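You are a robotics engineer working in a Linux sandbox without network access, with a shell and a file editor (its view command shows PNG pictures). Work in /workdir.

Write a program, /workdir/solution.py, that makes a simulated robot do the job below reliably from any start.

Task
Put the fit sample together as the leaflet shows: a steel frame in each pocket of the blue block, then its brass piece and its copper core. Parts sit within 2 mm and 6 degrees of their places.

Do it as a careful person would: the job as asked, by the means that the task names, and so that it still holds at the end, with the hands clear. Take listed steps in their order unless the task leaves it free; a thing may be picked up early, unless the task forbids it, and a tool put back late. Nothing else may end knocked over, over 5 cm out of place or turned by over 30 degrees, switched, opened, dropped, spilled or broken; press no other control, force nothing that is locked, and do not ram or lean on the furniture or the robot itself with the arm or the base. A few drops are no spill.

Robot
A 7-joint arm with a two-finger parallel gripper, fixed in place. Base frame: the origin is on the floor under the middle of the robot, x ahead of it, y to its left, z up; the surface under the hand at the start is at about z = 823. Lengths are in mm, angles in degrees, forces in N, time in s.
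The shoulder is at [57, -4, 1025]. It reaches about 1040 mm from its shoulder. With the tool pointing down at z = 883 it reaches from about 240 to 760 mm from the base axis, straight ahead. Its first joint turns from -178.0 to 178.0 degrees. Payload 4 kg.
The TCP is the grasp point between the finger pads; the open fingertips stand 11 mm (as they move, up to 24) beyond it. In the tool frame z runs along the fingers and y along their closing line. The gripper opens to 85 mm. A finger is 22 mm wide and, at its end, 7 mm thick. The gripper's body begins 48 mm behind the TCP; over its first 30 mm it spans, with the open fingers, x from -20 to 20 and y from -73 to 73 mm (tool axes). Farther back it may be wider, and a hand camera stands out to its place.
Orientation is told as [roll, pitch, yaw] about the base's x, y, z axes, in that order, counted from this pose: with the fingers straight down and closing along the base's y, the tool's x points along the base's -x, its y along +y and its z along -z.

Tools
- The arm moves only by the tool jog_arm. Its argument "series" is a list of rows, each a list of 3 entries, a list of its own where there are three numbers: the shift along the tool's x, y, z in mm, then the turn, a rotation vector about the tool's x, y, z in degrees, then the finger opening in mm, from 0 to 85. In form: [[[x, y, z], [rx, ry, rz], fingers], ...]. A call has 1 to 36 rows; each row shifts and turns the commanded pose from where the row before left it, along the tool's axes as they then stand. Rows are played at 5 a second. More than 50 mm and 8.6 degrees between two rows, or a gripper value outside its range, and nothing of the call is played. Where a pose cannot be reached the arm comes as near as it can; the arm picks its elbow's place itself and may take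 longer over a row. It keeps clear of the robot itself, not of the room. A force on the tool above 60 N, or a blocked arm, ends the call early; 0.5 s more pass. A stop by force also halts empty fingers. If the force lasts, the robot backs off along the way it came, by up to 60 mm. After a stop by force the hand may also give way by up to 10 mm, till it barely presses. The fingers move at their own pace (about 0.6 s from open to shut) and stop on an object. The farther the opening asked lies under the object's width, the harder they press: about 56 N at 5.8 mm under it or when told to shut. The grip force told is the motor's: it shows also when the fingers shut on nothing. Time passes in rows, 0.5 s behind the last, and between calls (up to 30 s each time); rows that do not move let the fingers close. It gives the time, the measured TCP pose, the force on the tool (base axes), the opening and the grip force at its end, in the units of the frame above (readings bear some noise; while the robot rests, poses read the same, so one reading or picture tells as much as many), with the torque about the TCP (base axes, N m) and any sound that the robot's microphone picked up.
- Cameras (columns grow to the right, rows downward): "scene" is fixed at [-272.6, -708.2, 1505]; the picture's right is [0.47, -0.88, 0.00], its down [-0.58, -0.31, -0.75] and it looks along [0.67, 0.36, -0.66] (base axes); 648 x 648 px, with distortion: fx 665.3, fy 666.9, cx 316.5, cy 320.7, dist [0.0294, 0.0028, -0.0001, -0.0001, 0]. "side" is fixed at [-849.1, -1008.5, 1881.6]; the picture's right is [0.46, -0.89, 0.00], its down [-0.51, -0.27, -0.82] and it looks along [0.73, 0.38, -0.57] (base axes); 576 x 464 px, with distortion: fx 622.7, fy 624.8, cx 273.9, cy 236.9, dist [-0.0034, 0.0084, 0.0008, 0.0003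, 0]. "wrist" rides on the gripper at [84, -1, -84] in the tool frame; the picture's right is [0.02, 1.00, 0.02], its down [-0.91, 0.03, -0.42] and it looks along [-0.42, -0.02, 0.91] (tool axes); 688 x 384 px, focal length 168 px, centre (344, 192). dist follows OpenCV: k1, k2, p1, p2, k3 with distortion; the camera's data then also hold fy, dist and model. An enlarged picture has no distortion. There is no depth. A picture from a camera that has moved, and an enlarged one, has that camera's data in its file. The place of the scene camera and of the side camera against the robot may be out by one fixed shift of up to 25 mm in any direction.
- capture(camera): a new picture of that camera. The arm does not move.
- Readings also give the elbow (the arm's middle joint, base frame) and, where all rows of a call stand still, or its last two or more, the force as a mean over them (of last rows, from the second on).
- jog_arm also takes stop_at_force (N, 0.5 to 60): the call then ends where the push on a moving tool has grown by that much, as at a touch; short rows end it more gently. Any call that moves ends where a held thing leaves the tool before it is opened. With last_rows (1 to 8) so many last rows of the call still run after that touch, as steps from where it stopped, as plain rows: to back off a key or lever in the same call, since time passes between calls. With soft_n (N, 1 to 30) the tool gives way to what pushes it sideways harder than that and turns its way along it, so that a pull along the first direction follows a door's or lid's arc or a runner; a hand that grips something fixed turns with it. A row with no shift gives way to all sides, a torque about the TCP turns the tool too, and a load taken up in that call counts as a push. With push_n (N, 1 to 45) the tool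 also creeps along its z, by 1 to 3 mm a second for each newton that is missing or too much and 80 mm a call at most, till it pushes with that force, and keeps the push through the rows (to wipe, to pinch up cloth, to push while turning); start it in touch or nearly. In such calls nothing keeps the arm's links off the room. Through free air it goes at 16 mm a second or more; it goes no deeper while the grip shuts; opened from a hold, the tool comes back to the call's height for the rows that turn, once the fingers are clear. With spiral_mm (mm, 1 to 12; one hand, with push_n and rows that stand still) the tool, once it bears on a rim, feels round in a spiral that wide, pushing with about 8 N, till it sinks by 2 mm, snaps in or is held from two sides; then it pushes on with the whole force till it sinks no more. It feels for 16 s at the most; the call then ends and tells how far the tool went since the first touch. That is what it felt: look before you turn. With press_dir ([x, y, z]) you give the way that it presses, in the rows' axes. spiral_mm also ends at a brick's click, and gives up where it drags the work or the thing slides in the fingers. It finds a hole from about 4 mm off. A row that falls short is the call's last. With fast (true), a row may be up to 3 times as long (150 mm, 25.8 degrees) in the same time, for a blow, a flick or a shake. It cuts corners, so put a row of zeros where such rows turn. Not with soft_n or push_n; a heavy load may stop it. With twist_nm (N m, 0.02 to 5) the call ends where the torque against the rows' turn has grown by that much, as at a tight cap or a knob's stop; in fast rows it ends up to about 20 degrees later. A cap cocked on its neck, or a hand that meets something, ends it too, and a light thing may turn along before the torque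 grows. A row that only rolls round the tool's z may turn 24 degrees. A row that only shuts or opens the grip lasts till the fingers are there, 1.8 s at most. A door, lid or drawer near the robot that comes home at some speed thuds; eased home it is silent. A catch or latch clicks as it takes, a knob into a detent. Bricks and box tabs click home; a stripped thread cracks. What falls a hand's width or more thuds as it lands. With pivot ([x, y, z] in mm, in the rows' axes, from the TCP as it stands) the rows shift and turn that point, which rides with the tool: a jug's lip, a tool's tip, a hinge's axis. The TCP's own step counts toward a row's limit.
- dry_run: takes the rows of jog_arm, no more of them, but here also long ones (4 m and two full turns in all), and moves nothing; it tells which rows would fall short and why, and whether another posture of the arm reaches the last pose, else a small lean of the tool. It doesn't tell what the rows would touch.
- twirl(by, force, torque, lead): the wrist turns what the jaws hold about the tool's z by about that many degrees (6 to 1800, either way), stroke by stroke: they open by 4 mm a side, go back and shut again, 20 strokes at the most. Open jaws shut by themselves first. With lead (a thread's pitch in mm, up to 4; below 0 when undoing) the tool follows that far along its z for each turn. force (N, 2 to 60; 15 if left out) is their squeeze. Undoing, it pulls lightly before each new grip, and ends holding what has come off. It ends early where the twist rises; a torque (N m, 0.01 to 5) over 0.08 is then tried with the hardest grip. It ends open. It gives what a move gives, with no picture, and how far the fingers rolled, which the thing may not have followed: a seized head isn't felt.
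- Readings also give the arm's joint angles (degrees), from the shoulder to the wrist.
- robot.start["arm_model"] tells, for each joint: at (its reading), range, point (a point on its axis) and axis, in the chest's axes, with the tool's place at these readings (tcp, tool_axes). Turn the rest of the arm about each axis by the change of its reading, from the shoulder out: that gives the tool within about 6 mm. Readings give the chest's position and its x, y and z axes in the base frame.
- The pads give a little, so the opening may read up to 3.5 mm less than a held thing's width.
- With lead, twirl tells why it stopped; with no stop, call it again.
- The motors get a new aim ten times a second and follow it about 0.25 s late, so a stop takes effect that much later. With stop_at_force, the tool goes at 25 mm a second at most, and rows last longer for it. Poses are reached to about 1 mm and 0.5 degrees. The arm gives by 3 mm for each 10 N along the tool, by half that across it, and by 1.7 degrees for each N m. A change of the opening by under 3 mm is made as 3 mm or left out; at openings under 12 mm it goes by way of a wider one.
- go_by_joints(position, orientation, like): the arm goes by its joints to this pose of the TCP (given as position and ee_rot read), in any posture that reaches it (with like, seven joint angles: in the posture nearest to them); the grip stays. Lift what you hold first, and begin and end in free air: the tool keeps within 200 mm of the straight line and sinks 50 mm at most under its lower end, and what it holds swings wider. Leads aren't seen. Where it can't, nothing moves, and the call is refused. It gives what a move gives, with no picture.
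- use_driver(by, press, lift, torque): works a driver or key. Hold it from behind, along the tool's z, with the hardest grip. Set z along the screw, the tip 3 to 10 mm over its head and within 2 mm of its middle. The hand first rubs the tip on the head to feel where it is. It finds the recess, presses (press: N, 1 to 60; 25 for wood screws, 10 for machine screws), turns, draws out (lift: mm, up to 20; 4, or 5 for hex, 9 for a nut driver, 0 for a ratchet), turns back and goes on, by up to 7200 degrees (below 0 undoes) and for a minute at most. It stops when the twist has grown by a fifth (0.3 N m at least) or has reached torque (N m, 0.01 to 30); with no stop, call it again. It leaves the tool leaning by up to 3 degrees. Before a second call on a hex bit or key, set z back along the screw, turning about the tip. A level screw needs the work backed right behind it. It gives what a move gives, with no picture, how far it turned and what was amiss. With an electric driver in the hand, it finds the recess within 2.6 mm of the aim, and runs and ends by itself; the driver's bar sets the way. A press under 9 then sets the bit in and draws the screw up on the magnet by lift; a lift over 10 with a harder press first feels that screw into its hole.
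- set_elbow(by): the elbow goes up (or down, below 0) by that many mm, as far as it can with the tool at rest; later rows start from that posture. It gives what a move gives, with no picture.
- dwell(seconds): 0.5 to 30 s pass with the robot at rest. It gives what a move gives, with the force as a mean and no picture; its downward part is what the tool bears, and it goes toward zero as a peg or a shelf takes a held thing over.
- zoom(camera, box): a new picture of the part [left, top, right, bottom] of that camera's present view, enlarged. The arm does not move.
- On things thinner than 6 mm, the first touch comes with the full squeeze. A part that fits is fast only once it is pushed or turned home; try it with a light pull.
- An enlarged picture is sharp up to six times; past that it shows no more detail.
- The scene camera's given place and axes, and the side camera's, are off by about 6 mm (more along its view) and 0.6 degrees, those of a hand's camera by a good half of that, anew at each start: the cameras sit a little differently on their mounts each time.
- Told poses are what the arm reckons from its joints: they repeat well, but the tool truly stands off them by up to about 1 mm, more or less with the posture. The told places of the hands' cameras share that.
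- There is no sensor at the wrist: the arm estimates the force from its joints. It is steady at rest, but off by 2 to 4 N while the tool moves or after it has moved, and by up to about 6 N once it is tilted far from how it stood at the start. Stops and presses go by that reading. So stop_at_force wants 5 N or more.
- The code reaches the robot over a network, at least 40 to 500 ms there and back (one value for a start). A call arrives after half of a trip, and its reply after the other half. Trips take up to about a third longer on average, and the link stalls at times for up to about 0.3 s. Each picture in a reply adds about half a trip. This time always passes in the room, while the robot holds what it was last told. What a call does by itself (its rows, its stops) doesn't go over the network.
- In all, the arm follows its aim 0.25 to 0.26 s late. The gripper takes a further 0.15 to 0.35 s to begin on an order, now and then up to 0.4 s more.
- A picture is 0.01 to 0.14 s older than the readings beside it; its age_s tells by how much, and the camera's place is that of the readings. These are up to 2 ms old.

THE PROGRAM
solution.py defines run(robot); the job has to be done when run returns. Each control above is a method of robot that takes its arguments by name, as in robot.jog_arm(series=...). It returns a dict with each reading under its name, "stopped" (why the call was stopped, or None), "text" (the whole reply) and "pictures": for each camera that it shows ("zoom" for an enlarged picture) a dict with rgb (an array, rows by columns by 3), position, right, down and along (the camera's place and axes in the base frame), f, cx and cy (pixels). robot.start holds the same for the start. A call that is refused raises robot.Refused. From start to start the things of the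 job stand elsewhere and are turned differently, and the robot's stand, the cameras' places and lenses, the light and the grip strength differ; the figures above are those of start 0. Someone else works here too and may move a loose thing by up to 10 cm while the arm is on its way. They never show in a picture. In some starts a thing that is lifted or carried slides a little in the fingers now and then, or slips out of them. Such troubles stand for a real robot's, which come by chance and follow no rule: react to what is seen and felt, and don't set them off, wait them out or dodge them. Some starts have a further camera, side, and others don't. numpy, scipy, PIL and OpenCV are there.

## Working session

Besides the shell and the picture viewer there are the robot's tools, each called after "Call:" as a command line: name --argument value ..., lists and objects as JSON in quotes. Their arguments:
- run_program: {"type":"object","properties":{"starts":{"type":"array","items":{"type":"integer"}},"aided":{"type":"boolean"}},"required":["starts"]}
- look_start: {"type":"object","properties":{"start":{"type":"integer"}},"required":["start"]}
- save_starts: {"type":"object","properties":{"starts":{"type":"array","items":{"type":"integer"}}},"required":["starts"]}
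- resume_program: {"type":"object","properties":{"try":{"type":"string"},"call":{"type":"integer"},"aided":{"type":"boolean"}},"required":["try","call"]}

Start 0 reads:
clock: 0.0
position: [457.8, 51.6, 1088.3]
ee_rot: [0.0, -0.1, 0.0]
contact_force: [0.0, 0.0, 0.0]
ft_torque: [0.0, 0.0, 0.0]
grip_width: 85.1
grasp_force: 0.0
joint angles: [-35.0, 21.8, -61.9, 83.5, 19.2, 85.9, 153.6]
elbow: [178.9, -94.0, 1417.9]
chest position: [0.2, 0.0, 1024.8]
chest axes: [[1.0, 0.0, 0.0], [0.0, 1.0, 0.0], [0.0, 0.0, 1.0]]
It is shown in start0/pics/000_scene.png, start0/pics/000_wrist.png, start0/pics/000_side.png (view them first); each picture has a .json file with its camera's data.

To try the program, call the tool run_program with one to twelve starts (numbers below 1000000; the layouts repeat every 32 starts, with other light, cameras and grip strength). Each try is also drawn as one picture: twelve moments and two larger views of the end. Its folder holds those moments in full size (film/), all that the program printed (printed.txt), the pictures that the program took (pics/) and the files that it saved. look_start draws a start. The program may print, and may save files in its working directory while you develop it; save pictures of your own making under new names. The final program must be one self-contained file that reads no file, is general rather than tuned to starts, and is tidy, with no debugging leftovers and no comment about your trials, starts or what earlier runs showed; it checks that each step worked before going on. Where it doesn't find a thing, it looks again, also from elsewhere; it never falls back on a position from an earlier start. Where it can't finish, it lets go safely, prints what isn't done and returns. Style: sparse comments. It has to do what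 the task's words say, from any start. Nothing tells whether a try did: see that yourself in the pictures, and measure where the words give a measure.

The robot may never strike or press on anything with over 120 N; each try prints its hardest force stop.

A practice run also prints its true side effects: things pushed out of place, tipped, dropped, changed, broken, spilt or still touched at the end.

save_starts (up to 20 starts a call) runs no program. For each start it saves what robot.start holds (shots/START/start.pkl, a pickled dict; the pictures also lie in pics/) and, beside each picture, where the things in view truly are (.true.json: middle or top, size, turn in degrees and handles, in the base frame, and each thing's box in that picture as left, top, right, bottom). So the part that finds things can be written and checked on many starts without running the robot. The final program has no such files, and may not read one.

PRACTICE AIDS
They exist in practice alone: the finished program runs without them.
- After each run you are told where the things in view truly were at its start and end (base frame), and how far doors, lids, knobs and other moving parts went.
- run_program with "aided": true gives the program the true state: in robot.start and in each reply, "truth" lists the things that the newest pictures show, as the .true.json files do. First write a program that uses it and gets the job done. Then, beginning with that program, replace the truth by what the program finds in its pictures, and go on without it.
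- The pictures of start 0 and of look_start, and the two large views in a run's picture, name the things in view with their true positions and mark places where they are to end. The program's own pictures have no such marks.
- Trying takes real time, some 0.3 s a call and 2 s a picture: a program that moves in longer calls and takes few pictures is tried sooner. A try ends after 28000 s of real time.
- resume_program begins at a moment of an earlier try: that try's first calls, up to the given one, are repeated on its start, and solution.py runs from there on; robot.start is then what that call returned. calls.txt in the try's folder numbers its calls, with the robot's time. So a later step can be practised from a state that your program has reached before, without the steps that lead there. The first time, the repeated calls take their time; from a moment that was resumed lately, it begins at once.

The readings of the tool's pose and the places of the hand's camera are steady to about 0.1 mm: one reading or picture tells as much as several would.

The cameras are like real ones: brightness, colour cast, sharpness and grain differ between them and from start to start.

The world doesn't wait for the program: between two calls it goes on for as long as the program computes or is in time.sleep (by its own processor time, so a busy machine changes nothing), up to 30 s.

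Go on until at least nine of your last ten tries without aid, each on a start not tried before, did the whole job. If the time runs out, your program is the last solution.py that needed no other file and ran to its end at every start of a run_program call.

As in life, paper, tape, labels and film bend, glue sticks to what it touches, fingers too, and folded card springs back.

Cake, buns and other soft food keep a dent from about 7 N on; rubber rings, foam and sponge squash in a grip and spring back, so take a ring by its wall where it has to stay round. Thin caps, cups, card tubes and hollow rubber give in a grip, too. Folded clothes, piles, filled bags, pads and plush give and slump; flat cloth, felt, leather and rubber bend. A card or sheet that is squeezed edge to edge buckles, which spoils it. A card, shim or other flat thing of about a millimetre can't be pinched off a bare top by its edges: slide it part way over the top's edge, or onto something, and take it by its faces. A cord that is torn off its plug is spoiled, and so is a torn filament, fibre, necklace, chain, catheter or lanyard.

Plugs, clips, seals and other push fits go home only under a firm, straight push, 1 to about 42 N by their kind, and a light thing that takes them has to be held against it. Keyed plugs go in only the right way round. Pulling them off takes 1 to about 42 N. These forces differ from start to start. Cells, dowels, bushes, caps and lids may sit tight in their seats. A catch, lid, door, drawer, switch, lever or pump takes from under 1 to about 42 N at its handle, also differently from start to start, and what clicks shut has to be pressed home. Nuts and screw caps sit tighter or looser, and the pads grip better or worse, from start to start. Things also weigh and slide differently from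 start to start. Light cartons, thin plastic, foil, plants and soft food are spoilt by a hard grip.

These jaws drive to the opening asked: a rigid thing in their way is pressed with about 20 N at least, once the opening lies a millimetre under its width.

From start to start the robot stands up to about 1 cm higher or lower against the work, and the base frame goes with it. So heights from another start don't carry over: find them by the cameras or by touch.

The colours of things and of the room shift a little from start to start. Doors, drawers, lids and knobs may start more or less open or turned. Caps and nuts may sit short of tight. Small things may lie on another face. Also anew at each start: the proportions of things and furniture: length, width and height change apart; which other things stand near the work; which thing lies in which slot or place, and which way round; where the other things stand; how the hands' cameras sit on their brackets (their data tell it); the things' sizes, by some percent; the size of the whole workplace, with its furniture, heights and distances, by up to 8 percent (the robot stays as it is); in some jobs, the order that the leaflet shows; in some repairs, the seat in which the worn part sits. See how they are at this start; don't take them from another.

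```bash
cd /workdir; ls -laR . | head -50; cat start0/pics/*.json
```

```text
.:
total 16
drwxr-xr-x  4 agent agent 4096 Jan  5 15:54 .
drwxr-xr-x 22 root  root  4096 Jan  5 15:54 ..
drwxr-xr-x  2 agent agent 4096 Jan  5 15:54 pics
drwxr-xr-x  3 agent agent 4096 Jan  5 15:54 start0

./pics:
total 8
drwxr-xr-x 2 agent agent 4096 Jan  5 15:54 .
drwxr-xr-x 4 agent agent 4096 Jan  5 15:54 ..

./start0:
total 12
drwxr-xr-x 3 agent agent 4096 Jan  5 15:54 .
drwxr-xr-x 4 agent agent 4096 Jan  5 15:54 ..
drwxr-xr-x 2 agent agent 4096 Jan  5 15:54 pics

./start0/pics:
total 1232
drwxr-xr-x 2 agent agent   4096 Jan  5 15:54 .
drwxr-xr-x 3 agent agent   4096 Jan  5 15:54 ..
-rw-r--r-- 1 agent agent    274 Jan  1  1970 000_scene.json
-rw-r--r-- 1 agent agent 483078 Jan  1  1970 000_scene.png
-rw-r--r-- 1 agent agent    277 Jan  1  1970 000_side.json
-rw-r--r-- 1 agent agent 375685 Jan  1  1970 000_side.png
-rw-r--r-- 1 agent agent    197 Jan  1  1970 000_wrist.json
-rw-r--r-- 1 agent agent 380479 Jan  1  1970 000_wrist.png
{"position": [-272.6, -708.2, 1505.0], "right": [0.4729, -0.8811, 0.0], "down": [-0.578, -0.3102, -0.7547], "along": [0.665, 0.3569, -0.656], "f": 665.3, "cx": 316.5, "cy": 320.7, "fy": 666.9, "dist": [0.0294, 0.0028, -0.0001, -0.0001, 0], "model": "radial", "age_s": 0.088}{"position": [-849.1, -1008.5, 1881.6], "right": [0.4642, -0.8857, 0.0], "down": [-0.5077, -0.2661, -0.8194], "along": [0.7258, 0.3804, -0.5732], "f": 622.7, "cx": 273.9, "cy": 236.9, "fy": 624.8, "dist": [-0.0034, 0.0084, 0.0008, 0.0003, 0], "model": "radial", "age_s": 0.057}{"position": [374.2, 50.3, 1171.4], "right": [-0.0168, 0.9996, -0.0267], "down": [0.9058, 0.0266, 0.4229], "along": [0.4234, -0.0171, -0.9058], "f": 168.4, "cx": 344.0, "cy": 192.0, "age_s": 0.043}
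```

View /workdir/start0/pics/000_scene.png

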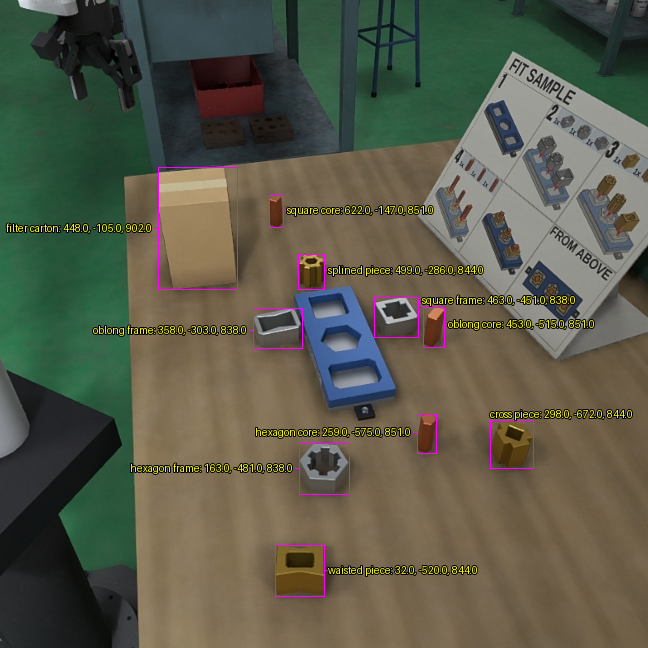

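View /workdir/start0/pics/000_wrist.png

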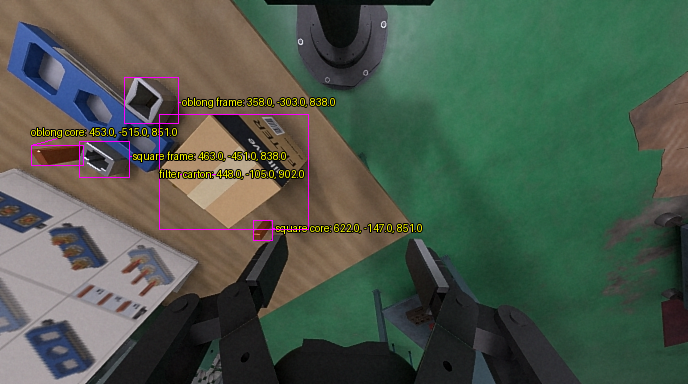

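View /workdir/start0/pics/000_side.png

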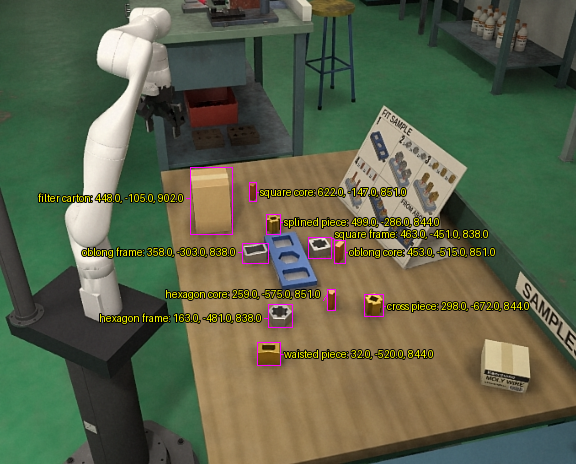

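Call:
save_starts --starts '[0,1,2,3,4,5,6,7,8,9,10,11,12,13,14,15]'

```text
shots/0: start.pkl, pics/000_scene.true.json, pics/000_wrist.true.json, pics/000_side.true.json
shots/1: start.pkl, pics/000_scene.true.json, pics/000_wrist.true.json, pics/000_side.true.json
shots/2: start.pkl, pics/000_scene.true.json, pics/000_wrist.true.json, pics/000_side.true.json
shots/3: start.pkl, pics/000_scene.true.json, pics/000_wrist.true.json, pics/000_side.true.json
shots/4: start.pkl, pics/000_scene.true.json, pics/000_wrist.true.json, pics/000_side.true.json
shots/5: start.pkl, pics/000_scene.true.json, pics/000_wrist.true.json, pics/000_side.true.json
shots/6: start.pkl, pics/000_scene.true.json, pics/000_wrist.true.json, pics/000_side.true.json
shots/7: start.pkl, pics/000_scene.true.json, pics/000_wrist.true.json, pics/000_side.true.json
shots/8: start.pkl, pics/000_scene.true.json, pics/000_wrist.true.json, pics/000_side.true.json
shots/9: start.pkl, pics/000_scene.true.json, pics/000_wrist.true.json, pics/000_side.true.json
shots/10: start.pkl, pics/000_scene.true.json, pics/000_wrist.true.json, pics/000_side.true.json
shots/11: start.pkl, pics/000_scene.true.json, pics/000_wrist.true.json, pics/000_side.true.json
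shots/12: start.pkl, pics/000_scene.true.json, pics/000_wrist.true.json, pics/000_side.true.json
shots/13: start.pkl, pics/000_scene.true.json, pics/000_wrist.true.json, pics/000_side.true.json
shots/14: start.pkl, pics/000_scene.true.json, pics/000_wrist.true.json, pics/000_side.true.json
shots/15: start.pkl, pics/000_scene.true.json, pics/000_wrist.true.json, pics/000_side.true.json
```

```bash
cd /workdir; nproc; free -g; python3 -c "import cv2, scipy, numpy, sys; print(cv2.__version__, scipy.__version__, numpy.__version__, sys.version)"; pip list 2>/dev/null; ls -R shots | head -40
```

```text
2
               total        used        free      shared  buff/cache   available
Mem:               3           0           3           0           0           3
Swap:              0           0           0
4.12.0 1.16.1 2.3.5 3.13.15 (main, Aug  5 2026, 12:25:43) [GCC 15.3.0]
shots:
0
1
10
11
12
13
14
15
2
3
4
5
6
7
8
9

shots/0:
pics
start.pkl

shots/0/pics:
000_scene.json
000_scene.png
000_scene.true.json
000_side.json
000_side.png
000_side.true.json
000_wrist.json
000_wrist.png
000_wrist.true.json

shots/1:
pics
start.pkl

shots/1/pics:
000_scene.json
000_scene.png
```

```bash
cd /workdir; cat shots/0/pics/000_side.true.json; echo; python3 -c "
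import pickle
s=pickle.load(open('shots/0/start.pkl','rb'))
for k,v in s.items():
    if k!='pictures': print(k, v)
for k,v in s['pictures'].items(): print(k,{a:(b if a!='rgb' else b.shape) for a,b in v.items()})
"
```

```text
{"time_s": 0.0, "things": [{"name": "square frame", "centre": [463.0, -451.0, 838.0], "size": [52.0, 52.0, 29.0], "yaw": 135.0, "tilt": 0, "foot_top_z": [823.0, 852.0], "box": [308, 237, 331, 258]}, {"name": "cross piece", "centre": [298.0, -672.0, 844.0], "size": [38.0, 38.0, 42.0], "yaw": 43.0, "tilt": 0, "foot_top_z": [823.0, 866.0], "box": [364, 294, 383, 316]}, {"name": "square core", "centre": [622.0, -147.0, 851.0], "size": [24.0, 24.0, 56.0], "yaw": 44.0, "tilt": 0, "foot_top_z": [823.0, 879.0], "box": [249, 182, 256, 201]}, {"name": "hexagon frame", "centre": [163.0, -481.0, 838.0], "size": [52.0, 60.0, 29.0], "yaw": 143.0, "tilt": 0, "foot_top_z": [823.0, 852.0], "box": [268, 304, 292, 327]}, {"name": "splined piece", "centre": [499.0, -286.0, 844.0], "size": [40.0, 39.0, 42.0], "yaw": -52.0, "tilt": 0, "foot_top_z": [823.0, 866.0], "box": [266, 214, 280, 234]}, {"name": "hexagon core", "centre": [259.0, -575.0, 851.0], "size": [20.0, 17.0, 56.0], "yaw": 160.0, "tilt": 0, "foot_top_z": [823.0, 879.0], "box": [327, 289, 335, 310]}, {"name": "oblong frame", "centre": [358.0, -303.0, 838.0], "size": [46.0, 66.0, 29.0], "yaw": -136.0, "tilt": 0, "foot_top_z": [823.0, 852.0], "box": [242, 243, 268, 263]}, {"name": "waisted piece", "centre": [32.0, -520.0, 844.0], "size": [34.0, 50.0, 42.0], "yaw": -153.0, "tilt": 0, "foot_top_z": [823.0, 866.0], "box": [257, 342, 280, 365]}, {"name": "oblong core", "centre": [453.0, -515.0, 851.0], "size": [16.0, 28.0, 56.0], "yaw": -97.0, "tilt": 0, "foot_top_z": [823.0, 879.0], "box": [334, 240, 345, 263]},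 {"name": "filter carton", "centre": [448.0, -105.0, 902.0], "size": [105.0, 105.0, 158.0], "yaw": -143.0, "tilt": 0, "foot_top_z": [823.0, 981.0], "box": [190, 167, 232, 234]}]}
stopped None
text clock: 0.0
position: [457.8, 51.6, 1088.3]
ee_rot: [0.0, -0.1, 0.0]
contact_force: [0.0, 0.0, 0.0]
ft_torque: [0.0, 0.0, 0.0]
grip_width: 85.1
grasp_force: 0.0
joint angles: [-35.0, 21.8, -61.9, 83.5, 19.2, 85.9, 153.6]
elbow: [178.9, -94.0, 1417.9]
chest position: [0.2, 0.0, 1024.8]
chest axes: [[1.0, 0.0, 0.0], [0.0, 1.0, 0.0], [0.0, 0.0, 1.0]]
clock 0.0
position [457.8, 51.6, 1088.3]
ee_rot [0.0, -0.1, 0.0]
contact_force [0.0, 0.0, 0.0]
ft_torque [0.0, 0.0, 0.0]
grip_width 85.1
grasp_force 0.0
joint angles [-35.0, 21.8, -61.9, 83.5, 19.2, 85.9, 153.6]
elbow [178.9, -94.0, 1417.9]
chest position [0.2, 0.0, 1024.8]
chest axes [[1.0, 0.0, 0.0], [0.0, 1.0, 0.0], [0.0, 0.0, 1.0]]
arm_model {'at': [-35.04, 21.82, -61.9, 83.53, 19.2, 85.89, 153.59], 'range': [[-175.0, 175.0], [-126.0, 126.0], [-175.0, 175.0], [2.0, 145.0], [-175.0, 175.0], [-117.0, 117.0], [-175.0, 175.0]], 'point': [[60.0, 0.0, -128.4], [56.9, -4.4, 0.0], [117.3, -54.5, 195.3], [178.7, -94.0, 392.7], [362.4, 4.0, 380.3], [456.9, 51.2, 373.0], [457.2, 51.5, 205.5]], 'axis': [[0.0, 0.0, 1.0], [0.5742, 0.8187, 0.0], [-0.3043, 0.2134, -0.9284], [-0.4, 0.8559, 0.3279], [-0.8933, -0.4441, 0.0693], [-0.4451, 0.8955, -0.0003], [-0.0022, -0.0008, 1.0]], 'slides': [False, False, False, False, False, False, False], 'tcp': [457.5, 51.6, 63.5], 'tool_axes': [[-1.0, -0.0004, -0.0022], [-0.0004, 1.0, 0.0008], [0.0022, 0.0008, -1.0]]}
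scene {'position': array([-272.6, -708.2, 1505. ]), 'right': array([ 0.4729, -0.8811,  0.    ]), 'down': array([-0.578 , -0.3102, -0.7547]), 'along': array([ 0.665 ,  0.3569, -0.656 ]), 'f': 665.3, 'cx': 316.5, 'cy': 320.7, 'fy': 666.9, 'dist': array([ 0.0294,  0.0028, -0.0001, -0.0001,  0.    ]), 'model': 'radial', 'age_s': 0.088, 'rgb': (648, 648, 3)}
wrist {'position': array([ 374.2,   50.3, 1171.4]), 'right': array([-0.0168,  0.9996, -0.0267]), 'down': array([0.9058, 0.0266, 0.4229]), 'along': array([ 0.4234, -0.0171, -0.9058]), 'f': 168.4, 'cx': 344.0, 'cy': 192.0, 'age_s': 0.043, 'rgb': (384, 688, 3)}
side {'position': array([ -849.1, -1008.5,  1881.6]), 'right': array([ 0.4642, -0.8857,  0.    ]), 'down': array([-0.5077, -0.2661, -0.8194]), 'along': array([ 0.7258,  0.3804, -0.5732]), 'f': 622.7, 'cx': 273.9, 'cy': 236.9, 'fy': 624.8, 'dist': array([-0.0034,  0.0084,  0.0008,  0.0003,  0.    ]), 'model': 'radial', 'age_s': 0.057, 'rgb': (464, 576, 3)}
```

Call:
save_starts --starts '[16,17,18,19,20,21,22,23,24,25,26,27,28,29,30,31]'

```text
shots/16: start.pkl, pics/000_scene.true.json, pics/000_wrist.true.json, pics/000_side.true.json
shots/17: start.pkl, pics/000_scene.true.json, pics/000_wrist.true.json, pics/000_side.true.json
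shots/18: start.pkl, pics/000_scene.true.json, pics/000_wrist.true.json, pics/000_side.true.json
shots/19: start.pkl, pics/000_scene.true.json, pics/000_wrist.true.json, pics/000_side.true.json
shots/20: start.pkl, pics/000_scene.true.json, pics/000_wrist.true.json, pics/000_side.true.json
shots/21: start.pkl, pics/000_scene.true.json, pics/000_wrist.true.json, pics/000_side.true.json
shots/22: start.pkl, pics/000_scene.true.json, pics/000_wrist.true.json, pics/000_side.true.json
shots/23: start.pkl, pics/000_scene.true.json, pics/000_wrist.true.json, pics/000_side.true.json
shots/24: start.pkl, pics/000_scene.true.json, pics/000_wrist.true.json, pics/000_side.true.json
shots/25: start.pkl, pics/000_scene.true.json, pics/000_wrist.true.json, pics/000_side.true.json
shots/26: start.pkl, pics/000_scene.true.json, pics/000_wrist.true.json, pics/000_side.true.json
shots/27: start.pkl, pics/000_scene.true.json, pics/000_wrist.true.json, pics/000_side.true.json
shots/28: start.pkl, pics/000_scene.true.json, pics/000_wrist.true.json, pics/000_side.true.json
shots/29: start.pkl, pics/000_scene.true.json, pics/000_wrist.true.json, pics/000_side.true.json
shots/30: start.pkl, pics/000_scene.true.json, pics/000_wrist.true.json, pics/000_side.true.json
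shots/31: start.pkl, pics/000_scene.true.json, pics/000_wrist.true.json, pics/000_side.true.json
```

```bash
cd /workdir; mkdir -p my; cat > montage.py <<'E'
import cv2, numpy as np, sys
def montage(files,out,cols=3,w=648,h=None,labels=None):
    ims=[]
    for i,f in enumerate(files):
        im=cv2.imread(f) if isinstance(f,str) else f
        hh=h or w
        s=min(w/im.shape[1],hh/im.shape[0])
        im=cv2.resize(im,None,fx=s,fy=s,interpolation=cv2.INTER_AREA if s<1 else cv2.INTER_CUBIC)
        c=np.zeros((hh,w,3),np.uint8); c[:im.shape[0],:im.shape[1]]=im[:hh,:w]
        t=labels[i] if labels else (f[-30:] if isinstance(f,str) else '')
        cv2.putText(c,t,(4,14),0,0.5,(0,255,255),1)
        ims.append(c)
    while len(ims)%cols: ims.append(np.zeros_like(ims[0]))
    cv2.imwrite(out,np.vstack([np.hstack(ims[i:i+cols]) for i in range(0,len(ims),cols)]))
if __name__=='__main__':
    montage(sys.argv[5:],sys.argv[1],int(sys.argv[2]),int(sys.argv[3]),int(sys.argv[4]))
E
python3 montage.py my/m0.png 3 640 540 shots/{1..9}/pics/000_scene.png
python3 montage.py my/m1.png 3 640 540 shots/{10..18}/pics/000_scene.png
python3 montage.py my/m2.png 4 480 420 shots/{19..31}/pics/000_scene.png
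python3 -c "
import json,pickle,glob
for i in range(32):
    s=pickle.load(open(f'shots/{i}/start.pkl','rb'))
    T={}
    for f in glob.glob(f'shots/{i}/pics/*.true.json'):
        for t in json.load(open(f))['things']: T[t['name']]=t
    print(i,s['position'],s['ee_rot'],{k:(v['rgb'].shape[:2],v['f'],list(map(float,v['position']))) for k,v in s['pictures'].items()})
    if i<12:
      for n,t in sorted(T.items()): print('    ',n,t.get('centre'),t['size'],t['yaw'],t['tilt'],t['foot_top_z'])
"
```

```text
0 [457.8, 51.6, 1088.3] [0.0, -0.1, 0.0] {'scene': ((648, 648), 665.3, [-272.6, -708.2, 1505.0]), 'wrist': ((384, 688), 168.4, [374.2, 50.3, 1171.4]), 'side': ((464, 576), 622.7, [-849.1, -1008.5, 1881.6])}
     cross piece [298.0, -672.0, 844.0] [38.0, 38.0, 42.0] 43.0 0 [823.0, 866.0]
     filter carton [448.0, -105.0, 902.0] [105.0, 105.0, 158.0] -143.0 0 [823.0, 981.0]
     hexagon core [259.0, -575.0, 851.0] [20.0, 17.0, 56.0] 160.0 0 [823.0, 879.0]
     hexagon frame [163.0, -481.0, 838.0] [52.0, 60.0, 29.0] 143.0 0 [823.0, 852.0]
     oblong core [453.0, -515.0, 851.0] [16.0, 28.0, 56.0] -97.0 0 [823.0, 879.0]
     oblong frame [358.0, -303.0, 838.0] [46.0, 66.0, 29.0] -136.0 0 [823.0, 852.0]
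     splined piece [499.0, -286.0, 844.0] [40.0, 39.0, 42.0] -52.0 0 [823.0, 866.0]
     square core [622.0, -147.0, 851.0] [24.0, 24.0, 56.0] 44.0 0 [823.0, 879.0]
     square frame [463.0, -451.0, 838.0] [52.0, 52.0, 29.0] 135.0 0 [823.0, 852.0]
     waisted piece [32.0, -520.0, 844.0] [34.0, 50.0, 42.0] -153.0 0 [823.0, 866.0]
1 [106.4, -447.1, 1027.7] [0.0, 0.0, 0.0] {'scene': ((648, 648), 589.9, [408.2, 209.8, 1461.2]), 'wrist': ((384, 688), 202.2, [29.2, -447.2, 1111.4]), 'side': ((464, 576), 510.2, [-430.6, -780.0, 1339.5])}
     cross piece [596.0, -314.0, 730.0] [38.0, 38.0, 36.0] 118.0 0 [712.0, 748.0]
     hexagon core [181.0, -562.0, 736.0] [19.0, 17.0, 48.0] 96.0 0 [712.0, 760.0]
     hexagon frame [523.0, -334.0, 725.0] [52.0, 59.0, 25.0] -34.0 0 [712.0, 737.0]
     oblong core [158.0, -480.0, 736.0] [16.0, 28.0, 48.0] 97.0 0 [712.0, 760.0]
     oblong frame [-8.0, -640.0, 725.0] [46.0, 65.0, 25.0] -26.0 0 [712.0, 737.0]
     splined piece [390.0, -466.0, 730.0] [40.0, 39.0, 36.0] 167.0 0 [712.0, 748.0]
     square core [377.0, -549.0, 736.0] [24.0, 24.0, 48.0] 25.0 0 [712.0, 760.0]
     square frame [297.0, -256.0, 725.0] [52.0, 52.0, 25.0] 138.0 0 [712.0, 737.0]
     waisted piece [163.0, -409.0, 730.0] [34.0, 50.0, 36.0] 52.0 0 [712.0, 748.0]
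2 [544.1, 20.1, 942.2] [0.1, -0.3, 0.0] {'scene': ((648, 648), 726.6, [-346.1, -348.3, 1238.8]), 'wrist': ((384, 688), 182.8, [466.3, 23.4, 1022.1]), 'side': ((464, 576), 622.7, [-935.4, -442.4, 1696.4])}
     cross piece [390.0, -585.0, 632.0] [34.0, 34.0, 32.0] -139.0 0 [616.0, 648.0]
     filter carton [486.0, 96.0, 688.0] [96.0, 96.0, 144.0] -81.0 0 [616.0, 760.0]
     hexagon core [600.0, -62.0, 637.0] [18.0, 15.0, 42.0] -27.0 0 [616.0, 658.0]
     hexagon frame [514.0, -159.0, 627.0] [46.0, 54.0, 22.0] 16.0 0 [616.0, 638.0]
     oblong core [536.0, -260.0, 637.0] [14.0, 25.0, 42.0] 168.0 0 [616.0, 658.0]
     oblong frame [273.0, -252.0, 627.0] [41.0, 59.0, 22.0] 142.0 0 [616.0, 638.0]
     splined piece [124.0, -424.0, 632.0] [36.0, 35.0, 32.0] -74.0 0 [616.0, 648.0]
     square core [359.0, -512.0, 637.0] [21.0, 21.0, 42.0] 32.0 0 [616.0, 658.0]
     square frame [556.0, -352.0, 627.0] [46.0, 46.0, 22.0] -148.0 0 [616.0, 638.0]
     waisted piece [478.0, -377.0, 632.0] [30.0, 45.0, 32.0] -70.0 0 [616.0, 648.0]
     way oil bottle [388.0, -55.0, 708.0] [69.0, 69.0, 184.0] 106.0 0 [616.0, 800.0]
3 [80.1, -452.6, 958.6] [0.0, 0.0, 0.0] {'scene': ((648, 648), 700.6, [452.5, 80.7, 1451.2]), 'wrist': ((384, 688), 188.5, [2.5, -457.6, 1037.6]), 'side': ((464, 576), 610.5, [482.8, 531.5, 2049.7])}
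     cross piece [495.0, -472.0, 651.0] [35.0, 35.0, 33.0] 145.0 0 [635.0, 668.0]
     hexagon core [323.0, -347.0, 657.0] [18.0, 16.0, 43.0] -46.0 0 [635.0, 678.0]
     hexagon frame [566.0, -436.0, 646.0] [48.0, 55.0, 22.0] 161.0 0 [635.0, 657.0]
     large round billet [201.0, -430.0, 700.0] [129.0, 129.0, 129.0] -157.0 0 [635.0, 764.0]
     oblong core [366.0, -333.0, 657.0] [15.0, 26.0, 43.0] 105.0 0 [635.0, 678.0]
     oblong frame [371.0, -542.0, 646.0] [42.0, 61.0, 22.0] -146.0 0 [635.0, 657.0]
     splined piece [628.0, -330.0, 651.0] [37.0, 36.0, 33.0] 67.0 0 [635.0, 668.0]
     square core [625.0, -225.0, 657.0] [22.0, 22.0, 43.0] -171.0 0 [635.0, 678.0]
     square frame [294.0, -568.0, 646.0] [48.0, 48.0, 22.0] 4.0 0 [635.0, 657.0]
     waisted piece [492.0, -549.0, 651.0] [31.0, 46.0, 33.0] -100.0 0 [635.0, 668.0]
4 [507.7, -209.3, 1006.8] [0.0, -0.1, 0.0] {'scene': ((648, 648), 498.5, [-362.8, -291.4, 1373.9]), 'wrist': ((384, 688), 192.6, [424.2, -206.3, 1090.4]), 'side': ((464, 576), 622.7, [-1360.2, -66.3, 2092.7])}
     cross piece [488.0, -371.0, 673.0] [37.0, 37.0, 34.0] -125.0 0 [656.0, 690.0]
     hexagon core [393.0, -693.0, 679.0] [19.0, 17.0, 44.0] -17.0 0 [656.0, 701.0]
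     hexagon frame [539.0, -539.0, 668.0] [51.0, 59.0, 23.0] 58.0 0 [656.0, 679.0]
     mixing beaker [291.0, -296.0, 717.0] [79.0, 77.0, 122.0] -20.0 0 [656.0, 778.0]
     oblong core [254.0, -504.0, 679.0] [16.0, 27.0, 44.0] 57.0 0 [656.0, 701.0]
     oblong frame [134.0, -528.0, 668.0] [45.0, 64.0, 23.0] 128.0 0 [656.0, 679.0]
     splined piece [596.0, -187.0, 673.0] [39.0, 38.0, 34.0] 99.0 0 [656.0, 690.0]
     square core [224.0, -614.0, 679.0] [23.0, 23.0, 44.0] 62.0 0 [656.0, 701.0]
     square frame [152.0, -782.0, 668.0] [51.0, 51.0, 23.0] 137.0 0 [656.0, 679.0]
     waisted piece [105.0, -614.0, 673.0] [33.0, 49.0, 34.0] 122.0 0 [656.0, 690.0]
5 [263.8, -339.5, 1098.5] [0.0, 0.0, -0.1] {'scene': ((648, 648), 615.2, [684.0, 278.5, 1368.9]), 'wrist': ((384, 688), 198.4, [189.5, -341.0, 1178.5]), 'side': ((464, 576), 616.6, [-273.6, -558.9, 1468.4])}
     cross piece [452.0, -187.0, 790.0] [37.0, 37.0, 40.0] 41.0 0 [770.0, 810.0]
     hexagon core [396.0, -443.0, 796.0] [19.0, 16.0, 52.0] 14.0 0 [770.0, 822.0]
     hexagon frame [362.0, -490.0, 784.0] [50.0, 58.0, 27.0] 19.0 0 [770.0, 797.0]
     oblong core [200.0, -387.0, 796.0] [15.0, 27.0, 52.0] -139.0 0 [770.0, 822.0]
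     oblong frame [574.0, -230.0, 784.0] [44.0, 64.0, 27.0] -24.0 0 [770.0, 797.0]
     skimmings cup [26.0, -378.0, 817.0] [75.0, 73.0, 93.0] -34.0 0 [770.0, 863.0]
     splined piece [216.0, -612.0, 790.0] [39.0, 38.0, 40.0] 139.0 0 [770.0, 810.0]
     square core [482.0, -344.0, 796.0] [23.0, 23.0, 52.0] 103.0 0 [770.0, 822.0]
     square frame [256.0, -419.0, 784.0] [50.0, 50.0, 27.0] -144.0 0 [770.0, 797.0]
     waisted piece [477.0, -413.0, 790.0] [33.0, 48.0, 40.0] -145.0 0 [770.0, 810.0]
6 [420.9, -51.0, 857.7] [0.0, -0.1, 0.0] {'scene': ((648, 648), 610.0, [-203.1, -659.5, 1334.4]), 'wrist': ((384, 688), 178.9, [338.9, -57.0, 942.1]), 'side': ((464, 576), 635.3, [-842.9, -539.1, 1832.4])}
     cross piece [116.0, -528.0, 606.0] [36.0, 36.0, 30.0] -141.0 0 [591.0, 621.0]
     hexagon core [398.0, -560.0, 611.0] [19.0, 16.0, 40.0] -61.0 0 [591.0, 631.0]
     hexagon frame [457.0, -204.0, 602.0] [50.0, 58.0, 21.0] -73.0 0 [591.0, 612.0]
     oblong core [316.0, -312.0, 611.0] [15.0, 27.0, 40.0] 137.0 0 [591.0, 631.0]
     oblong frame [232.0, -289.0, 602.0] [44.0, 63.0, 21.0] -107.0 0 [591.0, 612.0]
     splined piece [652.0, -233.0, 606.0] [38.0, 37.0, 30.0] -120.0 0 [591.0, 621.0]
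     square core [496.0, -391.0, 611.0] [23.0, 23.0, 40.0] 122.0 0 [591.0, 631.0]
     square frame [589.0, -307.0, 602.0] [50.0, 50.0, 21.0] 4.0 0 [591.0, 612.0]
     waisted piece [443.0, -116.0, 606.0] [33.0, 48.0, 30.0] 66.0 0 [591.0, 621.0]
7 [539.7, -69.9, 1000.4] [-0.1, -0.2, 0.0] {'scene': ((648, 648), 648.1, [-311.9, -410.9, 1357.4]), 'wrist': ((384, 688), 169.7, [454.5, -73.0, 1084.7]), 'side': ((464, 576), 610.5, [306.2, 333.8, 1358.2])}
     cross piece [536.0, -308.0, 765.0] [34.0, 34.0, 38.0] 101.0 0 [745.0, 784.0]
     hexagon core [168.0, -514.0, 771.0] [18.0, 15.0, 51.0] -9.0 0 [745.0, 796.0]
     hexagon frame [342.0, -683.0, 759.0] [47.0, 54.0, 26.0] 35.0 0 [745.0, 772.0]
     oblong core [543.0, -161.0, 771.0] [14.0, 25.0, 51.0] 30.0 0 [745.0, 796.0]
     oblong frame [377.0, -248.0, 759.0] [41.0, 59.0, 26.0] -109.0 0 [745.0, 772.0]
     splined piece [479.0, -415.0, 765.0] [36.0, 35.0, 38.0] -27.0 0 [745.0, 784.0]
     square core [505.0, -556.0, 771.0] [22.0, 22.0, 51.0] 175.0 0 [745.0, 796.0]
     square frame [402.0, -601.0, 759.0] [47.0, 47.0, 26.0] -118.0 0 [745.0, 772.0]
     waisted piece [544.0, -221.0, 765.0] [30.0, 45.0, 38.0] -59.0 0 [745.0, 784.0]
8 [198.0, -415.0, 954.0] [0.0, 0.0, 0.0] {'scene': ((648, 648), 598.2, [436.6, 261.4, 1380.1]), 'wrist': ((384, 688), 165.6, [122.0, -415.9, 1035.2]), 'side': ((464, 576), 635.3, [848.8, 812.1, 1840.0])}
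     cross piece [321.0, -290.0, 713.0] [36.0, 36.0, 35.0] -20.0 0 [696.0, 731.0]
     filter carton [396.0, -771.0, 766.0] [94.0, 94.0, 140.0] -132.0 0 [696.0, 836.0]
     hexagon core [398.0, -359.0, 719.0] [19.0, 16.0, 47.0] -59.0 0 [696.0, 742.0]
     hexagon frame [495.0, -152.0, 708.0] [49.0, 57.0, 24.0] 76.0 0 [696.0, 720.0]
     oblong core [621.0, -333.0, 719.0] [15.0, 27.0, 47.0] -115.0 0 [696.0, 742.0]
     oblong frame [541.0, -618.0, 708.0] [44.0, 63.0, 24.0] -118.0 0 [696.0, 720.0]
     splined piece [381.0, -589.0, 713.0] [38.0, 37.0, 35.0] -150.0 0 [696.0, 731.0]
     square core [489.0, -485.0, 719.0] [23.0, 23.0, 47.0] -180.0 0 [696.0, 742.0]
     square frame [587.0, -410.0, 708.0] [49.0, 49.0, 24.0] 65.0 0 [696.0, 720.0]
     waisted piece [569.0, -527.0, 713.0] [32.0, 48.0, 35.0] 77.0 0 [696.0, 731.0]
9 [237.9, -488.8, 918.8] [0.0, 0.0, 0.0] {'scene': ((648, 648), 625.9, [487.7, 230.2, 1384.5]), 'wrist': ((384, 688), 200.5, [158.8, -485.9, 1001.7]), 'side': ((464, 576), 622.7, [560.4, 801.6, 1864.8])}
     cross piece [488.0, -508.0, 695.0] [34.0, 34.0, 34.0] 145.0 0 [677.0, 712.0]
     hexagon core [395.0, -455.0, 700.0] [18.0, 15.0, 45.0] -54.0 0 [677.0, 723.0]
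     hexagon frame [606.0, -213.0, 689.0] [47.0, 54.0, 23.0] -104.0 0 [677.0, 701.0]
     oblong core [421.0, -591.0, 700.0] [14.0, 25.0, 45.0] 8.0 0 [677.0, 723.0]
     oblong frame [497.0, -230.0, 689.0] [42.0, 60.0, 23.0] -65.0 0 [677.0, 701.0]
     splined piece [410.0, -308.0, 695.0] [36.0, 35.0, 34.0] -115.0 0 [677.0, 712.0]
     square core [665.0, -413.0, 700.0] [22.0, 22.0, 45.0] 1.0 0 [677.0, 723.0]
     square frame [411.0, -691.0, 689.0] [47.0, 47.0, 23.0] 168.0 0 [677.0, 701.0]
     waisted piece [333.0, -428.0, 695.0] [31.0, 45.0, 34.0] -131.0 0 [677.0, 712.0]
10 [479.9, -255.1, 1053.6] [-0.1, 0.0, 0.0] {'scene': ((648, 648), 662.9, [-445.0, -703.1, 1344.7]), 'wrist': ((384, 688), 204.2, [399.3, -258.4, 1133.9]), 'side': ((464, 576), 635.3, [-970.8, -823.6, 1887.5])}
     cross piece [170.0, -542.0, 761.0] [37.0, 37.0, 38.0] 108.0 0 [742.0, 780.0]
     cutting gel tub [201.0, -348.0, 795.0] [110.0, 110.0, 106.0] -80.0 0 [742.0, 849.0]
     hexagon core [426.0, -610.0, 767.0] [19.0, 17.0, 50.0] 74.0 0 [742.0, 792.0]
     hexagon frame [404.0, -243.0, 755.0] [51.0, 59.0, 26.0] 19.0 0 [742.0, 768.0]
     oblong core [487.0, -584.0, 767.0] [16.0, 27.0, 50.0] -167.0 0 [742.0, 792.0]
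     oblong frame [429.0, -350.0, 755.0] [45.0, 65.0, 26.0] -105.0 0 [742.0, 768.0]
     splined piece [37.0, -731.0, 761.0] [39.0, 38.0, 38.0] -68.0 0 [742.0, 780.0]
     square core [296.0, -598.0, 767.0] [24.0, 24.0, 50.0] 62.0 0 [742.0, 792.0]
     square frame [284.0, -658.0, 755.0] [51.0, 51.0, 26.0] 95.0 0 [742.0, 768.0]
     waisted piece [118.0, -677.0, 761.0] [33.0, 49.0, 38.0] 109.0 0 [742.0, 780.0]
11 [457.9, -294.6, 1052.1] [-0.1, -0.2, -0.1] {'scene': ((648, 648), 850.8, [-186.1, -824.0, 1720.9]), 'wrist': ((384, 688), 177.5, [376.1, -289.0, 1130.2]), 'side': ((464, 576), 602.4, [246.6, 338.5, 1402.0])}
     cross piece [606.0, -233.0, 742.0] [34.0, 34.0, 37.0] 11.0 0 [723.0, 760.0]
     cutting gel tub [299.0, -607.0, 776.0] [110.0, 110.0, 106.0] 20.0 0 [723.0, 829.0]
     hexagon core [232.0, -472.0, 747.0] [17.0, 15.0, 49.0] -104.0 0 [723.0, 772.0]
     hexagon frame [691.0, -141.0, 736.0] [46.0, 53.0, 25.0] -76.0 0 [723.0, 748.0]
     oblong core [558.0, -489.0, 747.0] [14.0, 25.0, 49.0] 113.0 0 [723.0, 772.0]
     oblong frame [462.0, -95.0, 736.0] [41.0, 59.0, 25.0] -81.0 0 [723.0, 748.0]
     splined piece [439.0, -260.0, 742.0] [36.0, 35.0, 37.0] 135.0 0 [723.0, 760.0]
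     square core [477.0, -160.0, 747.0] [21.0, 21.0, 49.0] 165.0 0 [723.0, 772.0]
     square frame [401.0, -316.0, 736.0] [46.0, 46.0, 25.0] -123.0 0 [723.0, 748.0]
     waisted piece [368.0, -398.0, 742.0] [30.0, 44.0, 37.0] 46.0 0 [723.0, 760.0]
12 [351.2, -133.9, 1176.3] [0.1, 0.0, 0.0] {'scene': ((648, 648), 571.5, [-268.2, -711.6, 1626.5]), 'wrist': ((384, 688), 186.6, [277.9, -128.4, 1254.6]), 'side': ((464, 576), 635.3, [609.3, 892.7, 2089.7])}
13 [351.4, -413.7, 932.5] [0.1, 0.1, 0.2] {'scene': ((648, 648), 606.0, [-78.0, -842.3, 1319.8]), 'wrist': ((384, 688), 173.4, [275.2, -418.0, 1012.2]), 'side': ((464, 576), 563.9, [573.4, 167.9, 1319.0])}
14 [375.0, 32.7, 1123.7] [0.0, 0.0, -0.1] {'scene': ((648, 648), 692.3, [-58.0, -547.9, 1551.2]), 'wrist': ((384, 688), 175.6, [296.5, 31.8, 1203.2]), 'side': ((464, 576), 564.7, [305.5, 493.8, 1392.0])}
15 [308.1, -287.7, 975.9] [0.0, 0.0, 0.0] {'scene': ((648, 648), 795.1, [290.1, 738.0, 1721.1]), 'wrist': ((384, 688), 184.7, [228.1, -288.1, 1059.6]), 'side': ((464, 576), 610.5, [-325.0, 1079.0, 1644.0])}
16 [431.3, -51.2, 1089.7] [0.0, -0.1, 0.1] {'scene': ((648, 648), 671.1, [-127.6, -578.2, 1521.0]), 'wrist': ((384, 688), 182.9, [356.0, -45.6, 1173.4]), 'side': ((464, 576), 629.0, [953.3, 481.0, 1622.7])}
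17 [189.4, -419.5, 1062.8] [-0.1, 0.0, 0.0] {'scene': ((648, 648), 563.4, [661.2, 104.8, 1502.6]), 'wrist': ((384, 688), 206.6, [108.0, -417.9, 1146.2]), 'side': ((464, 576), 629.0, [-907.6, -567.0, 2001.9])}
18 [479.5, 99.6, 1054.3] [0.0, 0.0, 0.1] {'scene': ((648, 648), 543.7, [-164.6, -624.9, 1418.3]), 'wrist': ((384, 688), 167.1, [402.2, 100.2, 1137.1]), 'side': ((464, 576), 484.6, [728.3, 268.0, 1434.2])}
19 [280.6, -364.3, 1037.2] [0.0, 0.0, 0.1] {'scene': ((648, 648), 751.6, [625.9, 488.7, 1940.6]), 'wrist': ((384, 688), 166.6, [200.6, -364.4, 1119.0]), 'side': ((464, 576), 610.5, [-264.5, -622.8, 1350.6])}
20 [219.4, -403.2, 942.2] [-0.1, 0.0, 0.0] {'scene': ((648, 648), 874.5, [570.4, 337.2, 1672.6]), 'wrist': ((384, 688), 184.3, [136.8, -398.6, 1022.9]), 'side': ((464, 576), 629.0, [-604.5, -329.4, 1611.3])}
21 [540.8, -53.7, 985.3] [0.0, 0.0, 0.0] {'scene': ((648, 648), 883.2, [-588.4, -475.9, 1527.4]), 'wrist': ((384, 688), 169.8, [465.9, -55.8, 1067.9]), 'side': ((464, 576), 504.9, [823.7, 55.4, 1454.7])}
22 [462.7, -285.0, 1026.3] [-0.1, 0.0, 0.0] {'scene': ((648, 648), 579.9, [75.3, -665.9, 1581.5]), 'wrist': ((384, 688), 203.4, [384.6, -284.3, 1104.7]), 'side': ((464, 576), 616.6, [-445.3, -620.0, 2187.1])}
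23 [500.1, -214.3, 1033.4] [-0.1, -0.1, 0.1] {'scene': ((648, 648), 901.0, [-596.8, -655.2, 1739.5]), 'wrist': ((384, 688), 176.6, [420.2, -214.9, 1114.5]), 'side': ((464, 576), 515.3, [778.6, -839.5, 1498.9])}
24 [363.7, -225.1, 926.4] [0.0, 0.0, 0.1] {'scene': ((648, 648), 647.5, [629.0, 321.5, 1553.1]), 'wrist': ((384, 688), 176.9, [286.3, -230.5, 1010.8]), 'side': ((464, 576), 579.5, [16.0, -445.3, 1551.5])}
25 [195.8, -415.7, 971.7] [0.1, 0.0, -0.1] {'scene': ((648, 648), 867.8, [-594.6, -672.6, 1520.5]), 'wrist': ((384, 688), 178.2, [111.2, -419.6, 1055.8]), 'side': ((464, 576), 518.0, [564.7, 122.4, 1409.6])}
26 [285.3, -245.6, 1199.0] [0.0, 0.0, 0.0] {'scene': ((648, 648), 546.7, [819.3, 125.4, 1513.9]), 'wrist': ((384, 688), 186.7, [206.2, -241.1, 1283.1]), 'side': ((464, 576), 620.5, [-424.7, -691.0, 1514.3])}
27 [528.2, -127.5, 963.4] [0.0, 0.0, -0.1] {'scene': ((648, 648), 883.2, [-612.7, -655.6, 1447.2]), 'wrist': ((384, 688), 201.0, [449.2, -123.9, 1047.7]), 'side': ((464, 576), 622.7, [-628.8, -260.0, 2050.4])}
28 [542.2, -39.8, 1014.2] [0.0, 0.0, 0.0] {'scene': ((648, 648), 874.5, [-431.1, -938.2, 2005.7]), 'wrist': ((384, 688), 165.6, [462.3, -38.9, 1094.4]), 'side': ((464, 576), 475.2, [38.7, -682.7, 1479.5])}
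29 [539.9, -61.3, 1001.3] [0.0, 0.0, 0.0] {'scene': ((648, 648), 579.8, [28.6, -697.2, 1498.8]), 'wrist': ((384, 688), 202.8, [456.5, -64.9, 1085.4]), 'side': ((464, 576), 635.3, [-530.6, -716.2, 2071.4])}
30 [456.1, -295.6, 916.4] [0.0, 0.0, -0.1] {'scene': ((648, 648), 611.0, [-164.8, -516.6, 1532.1]), 'wrist': ((384, 688), 182.6, [378.7, -289.9, 996.7]), 'side': ((464, 576), 622.7, [327.3, 363.7, 1314.7])}
31 [240.4, -391.9, 1069.8] [0.0, 0.0, 0.0] {'scene': ((648, 648), 596.4, [552.9, 87.2, 1662.4]), 'wrist': ((384, 688), 183.5, [163.2, -387.3, 1149.9]), 'side': ((464, 576), 622.7, [270.5, 525.1, 2264.0])}
```

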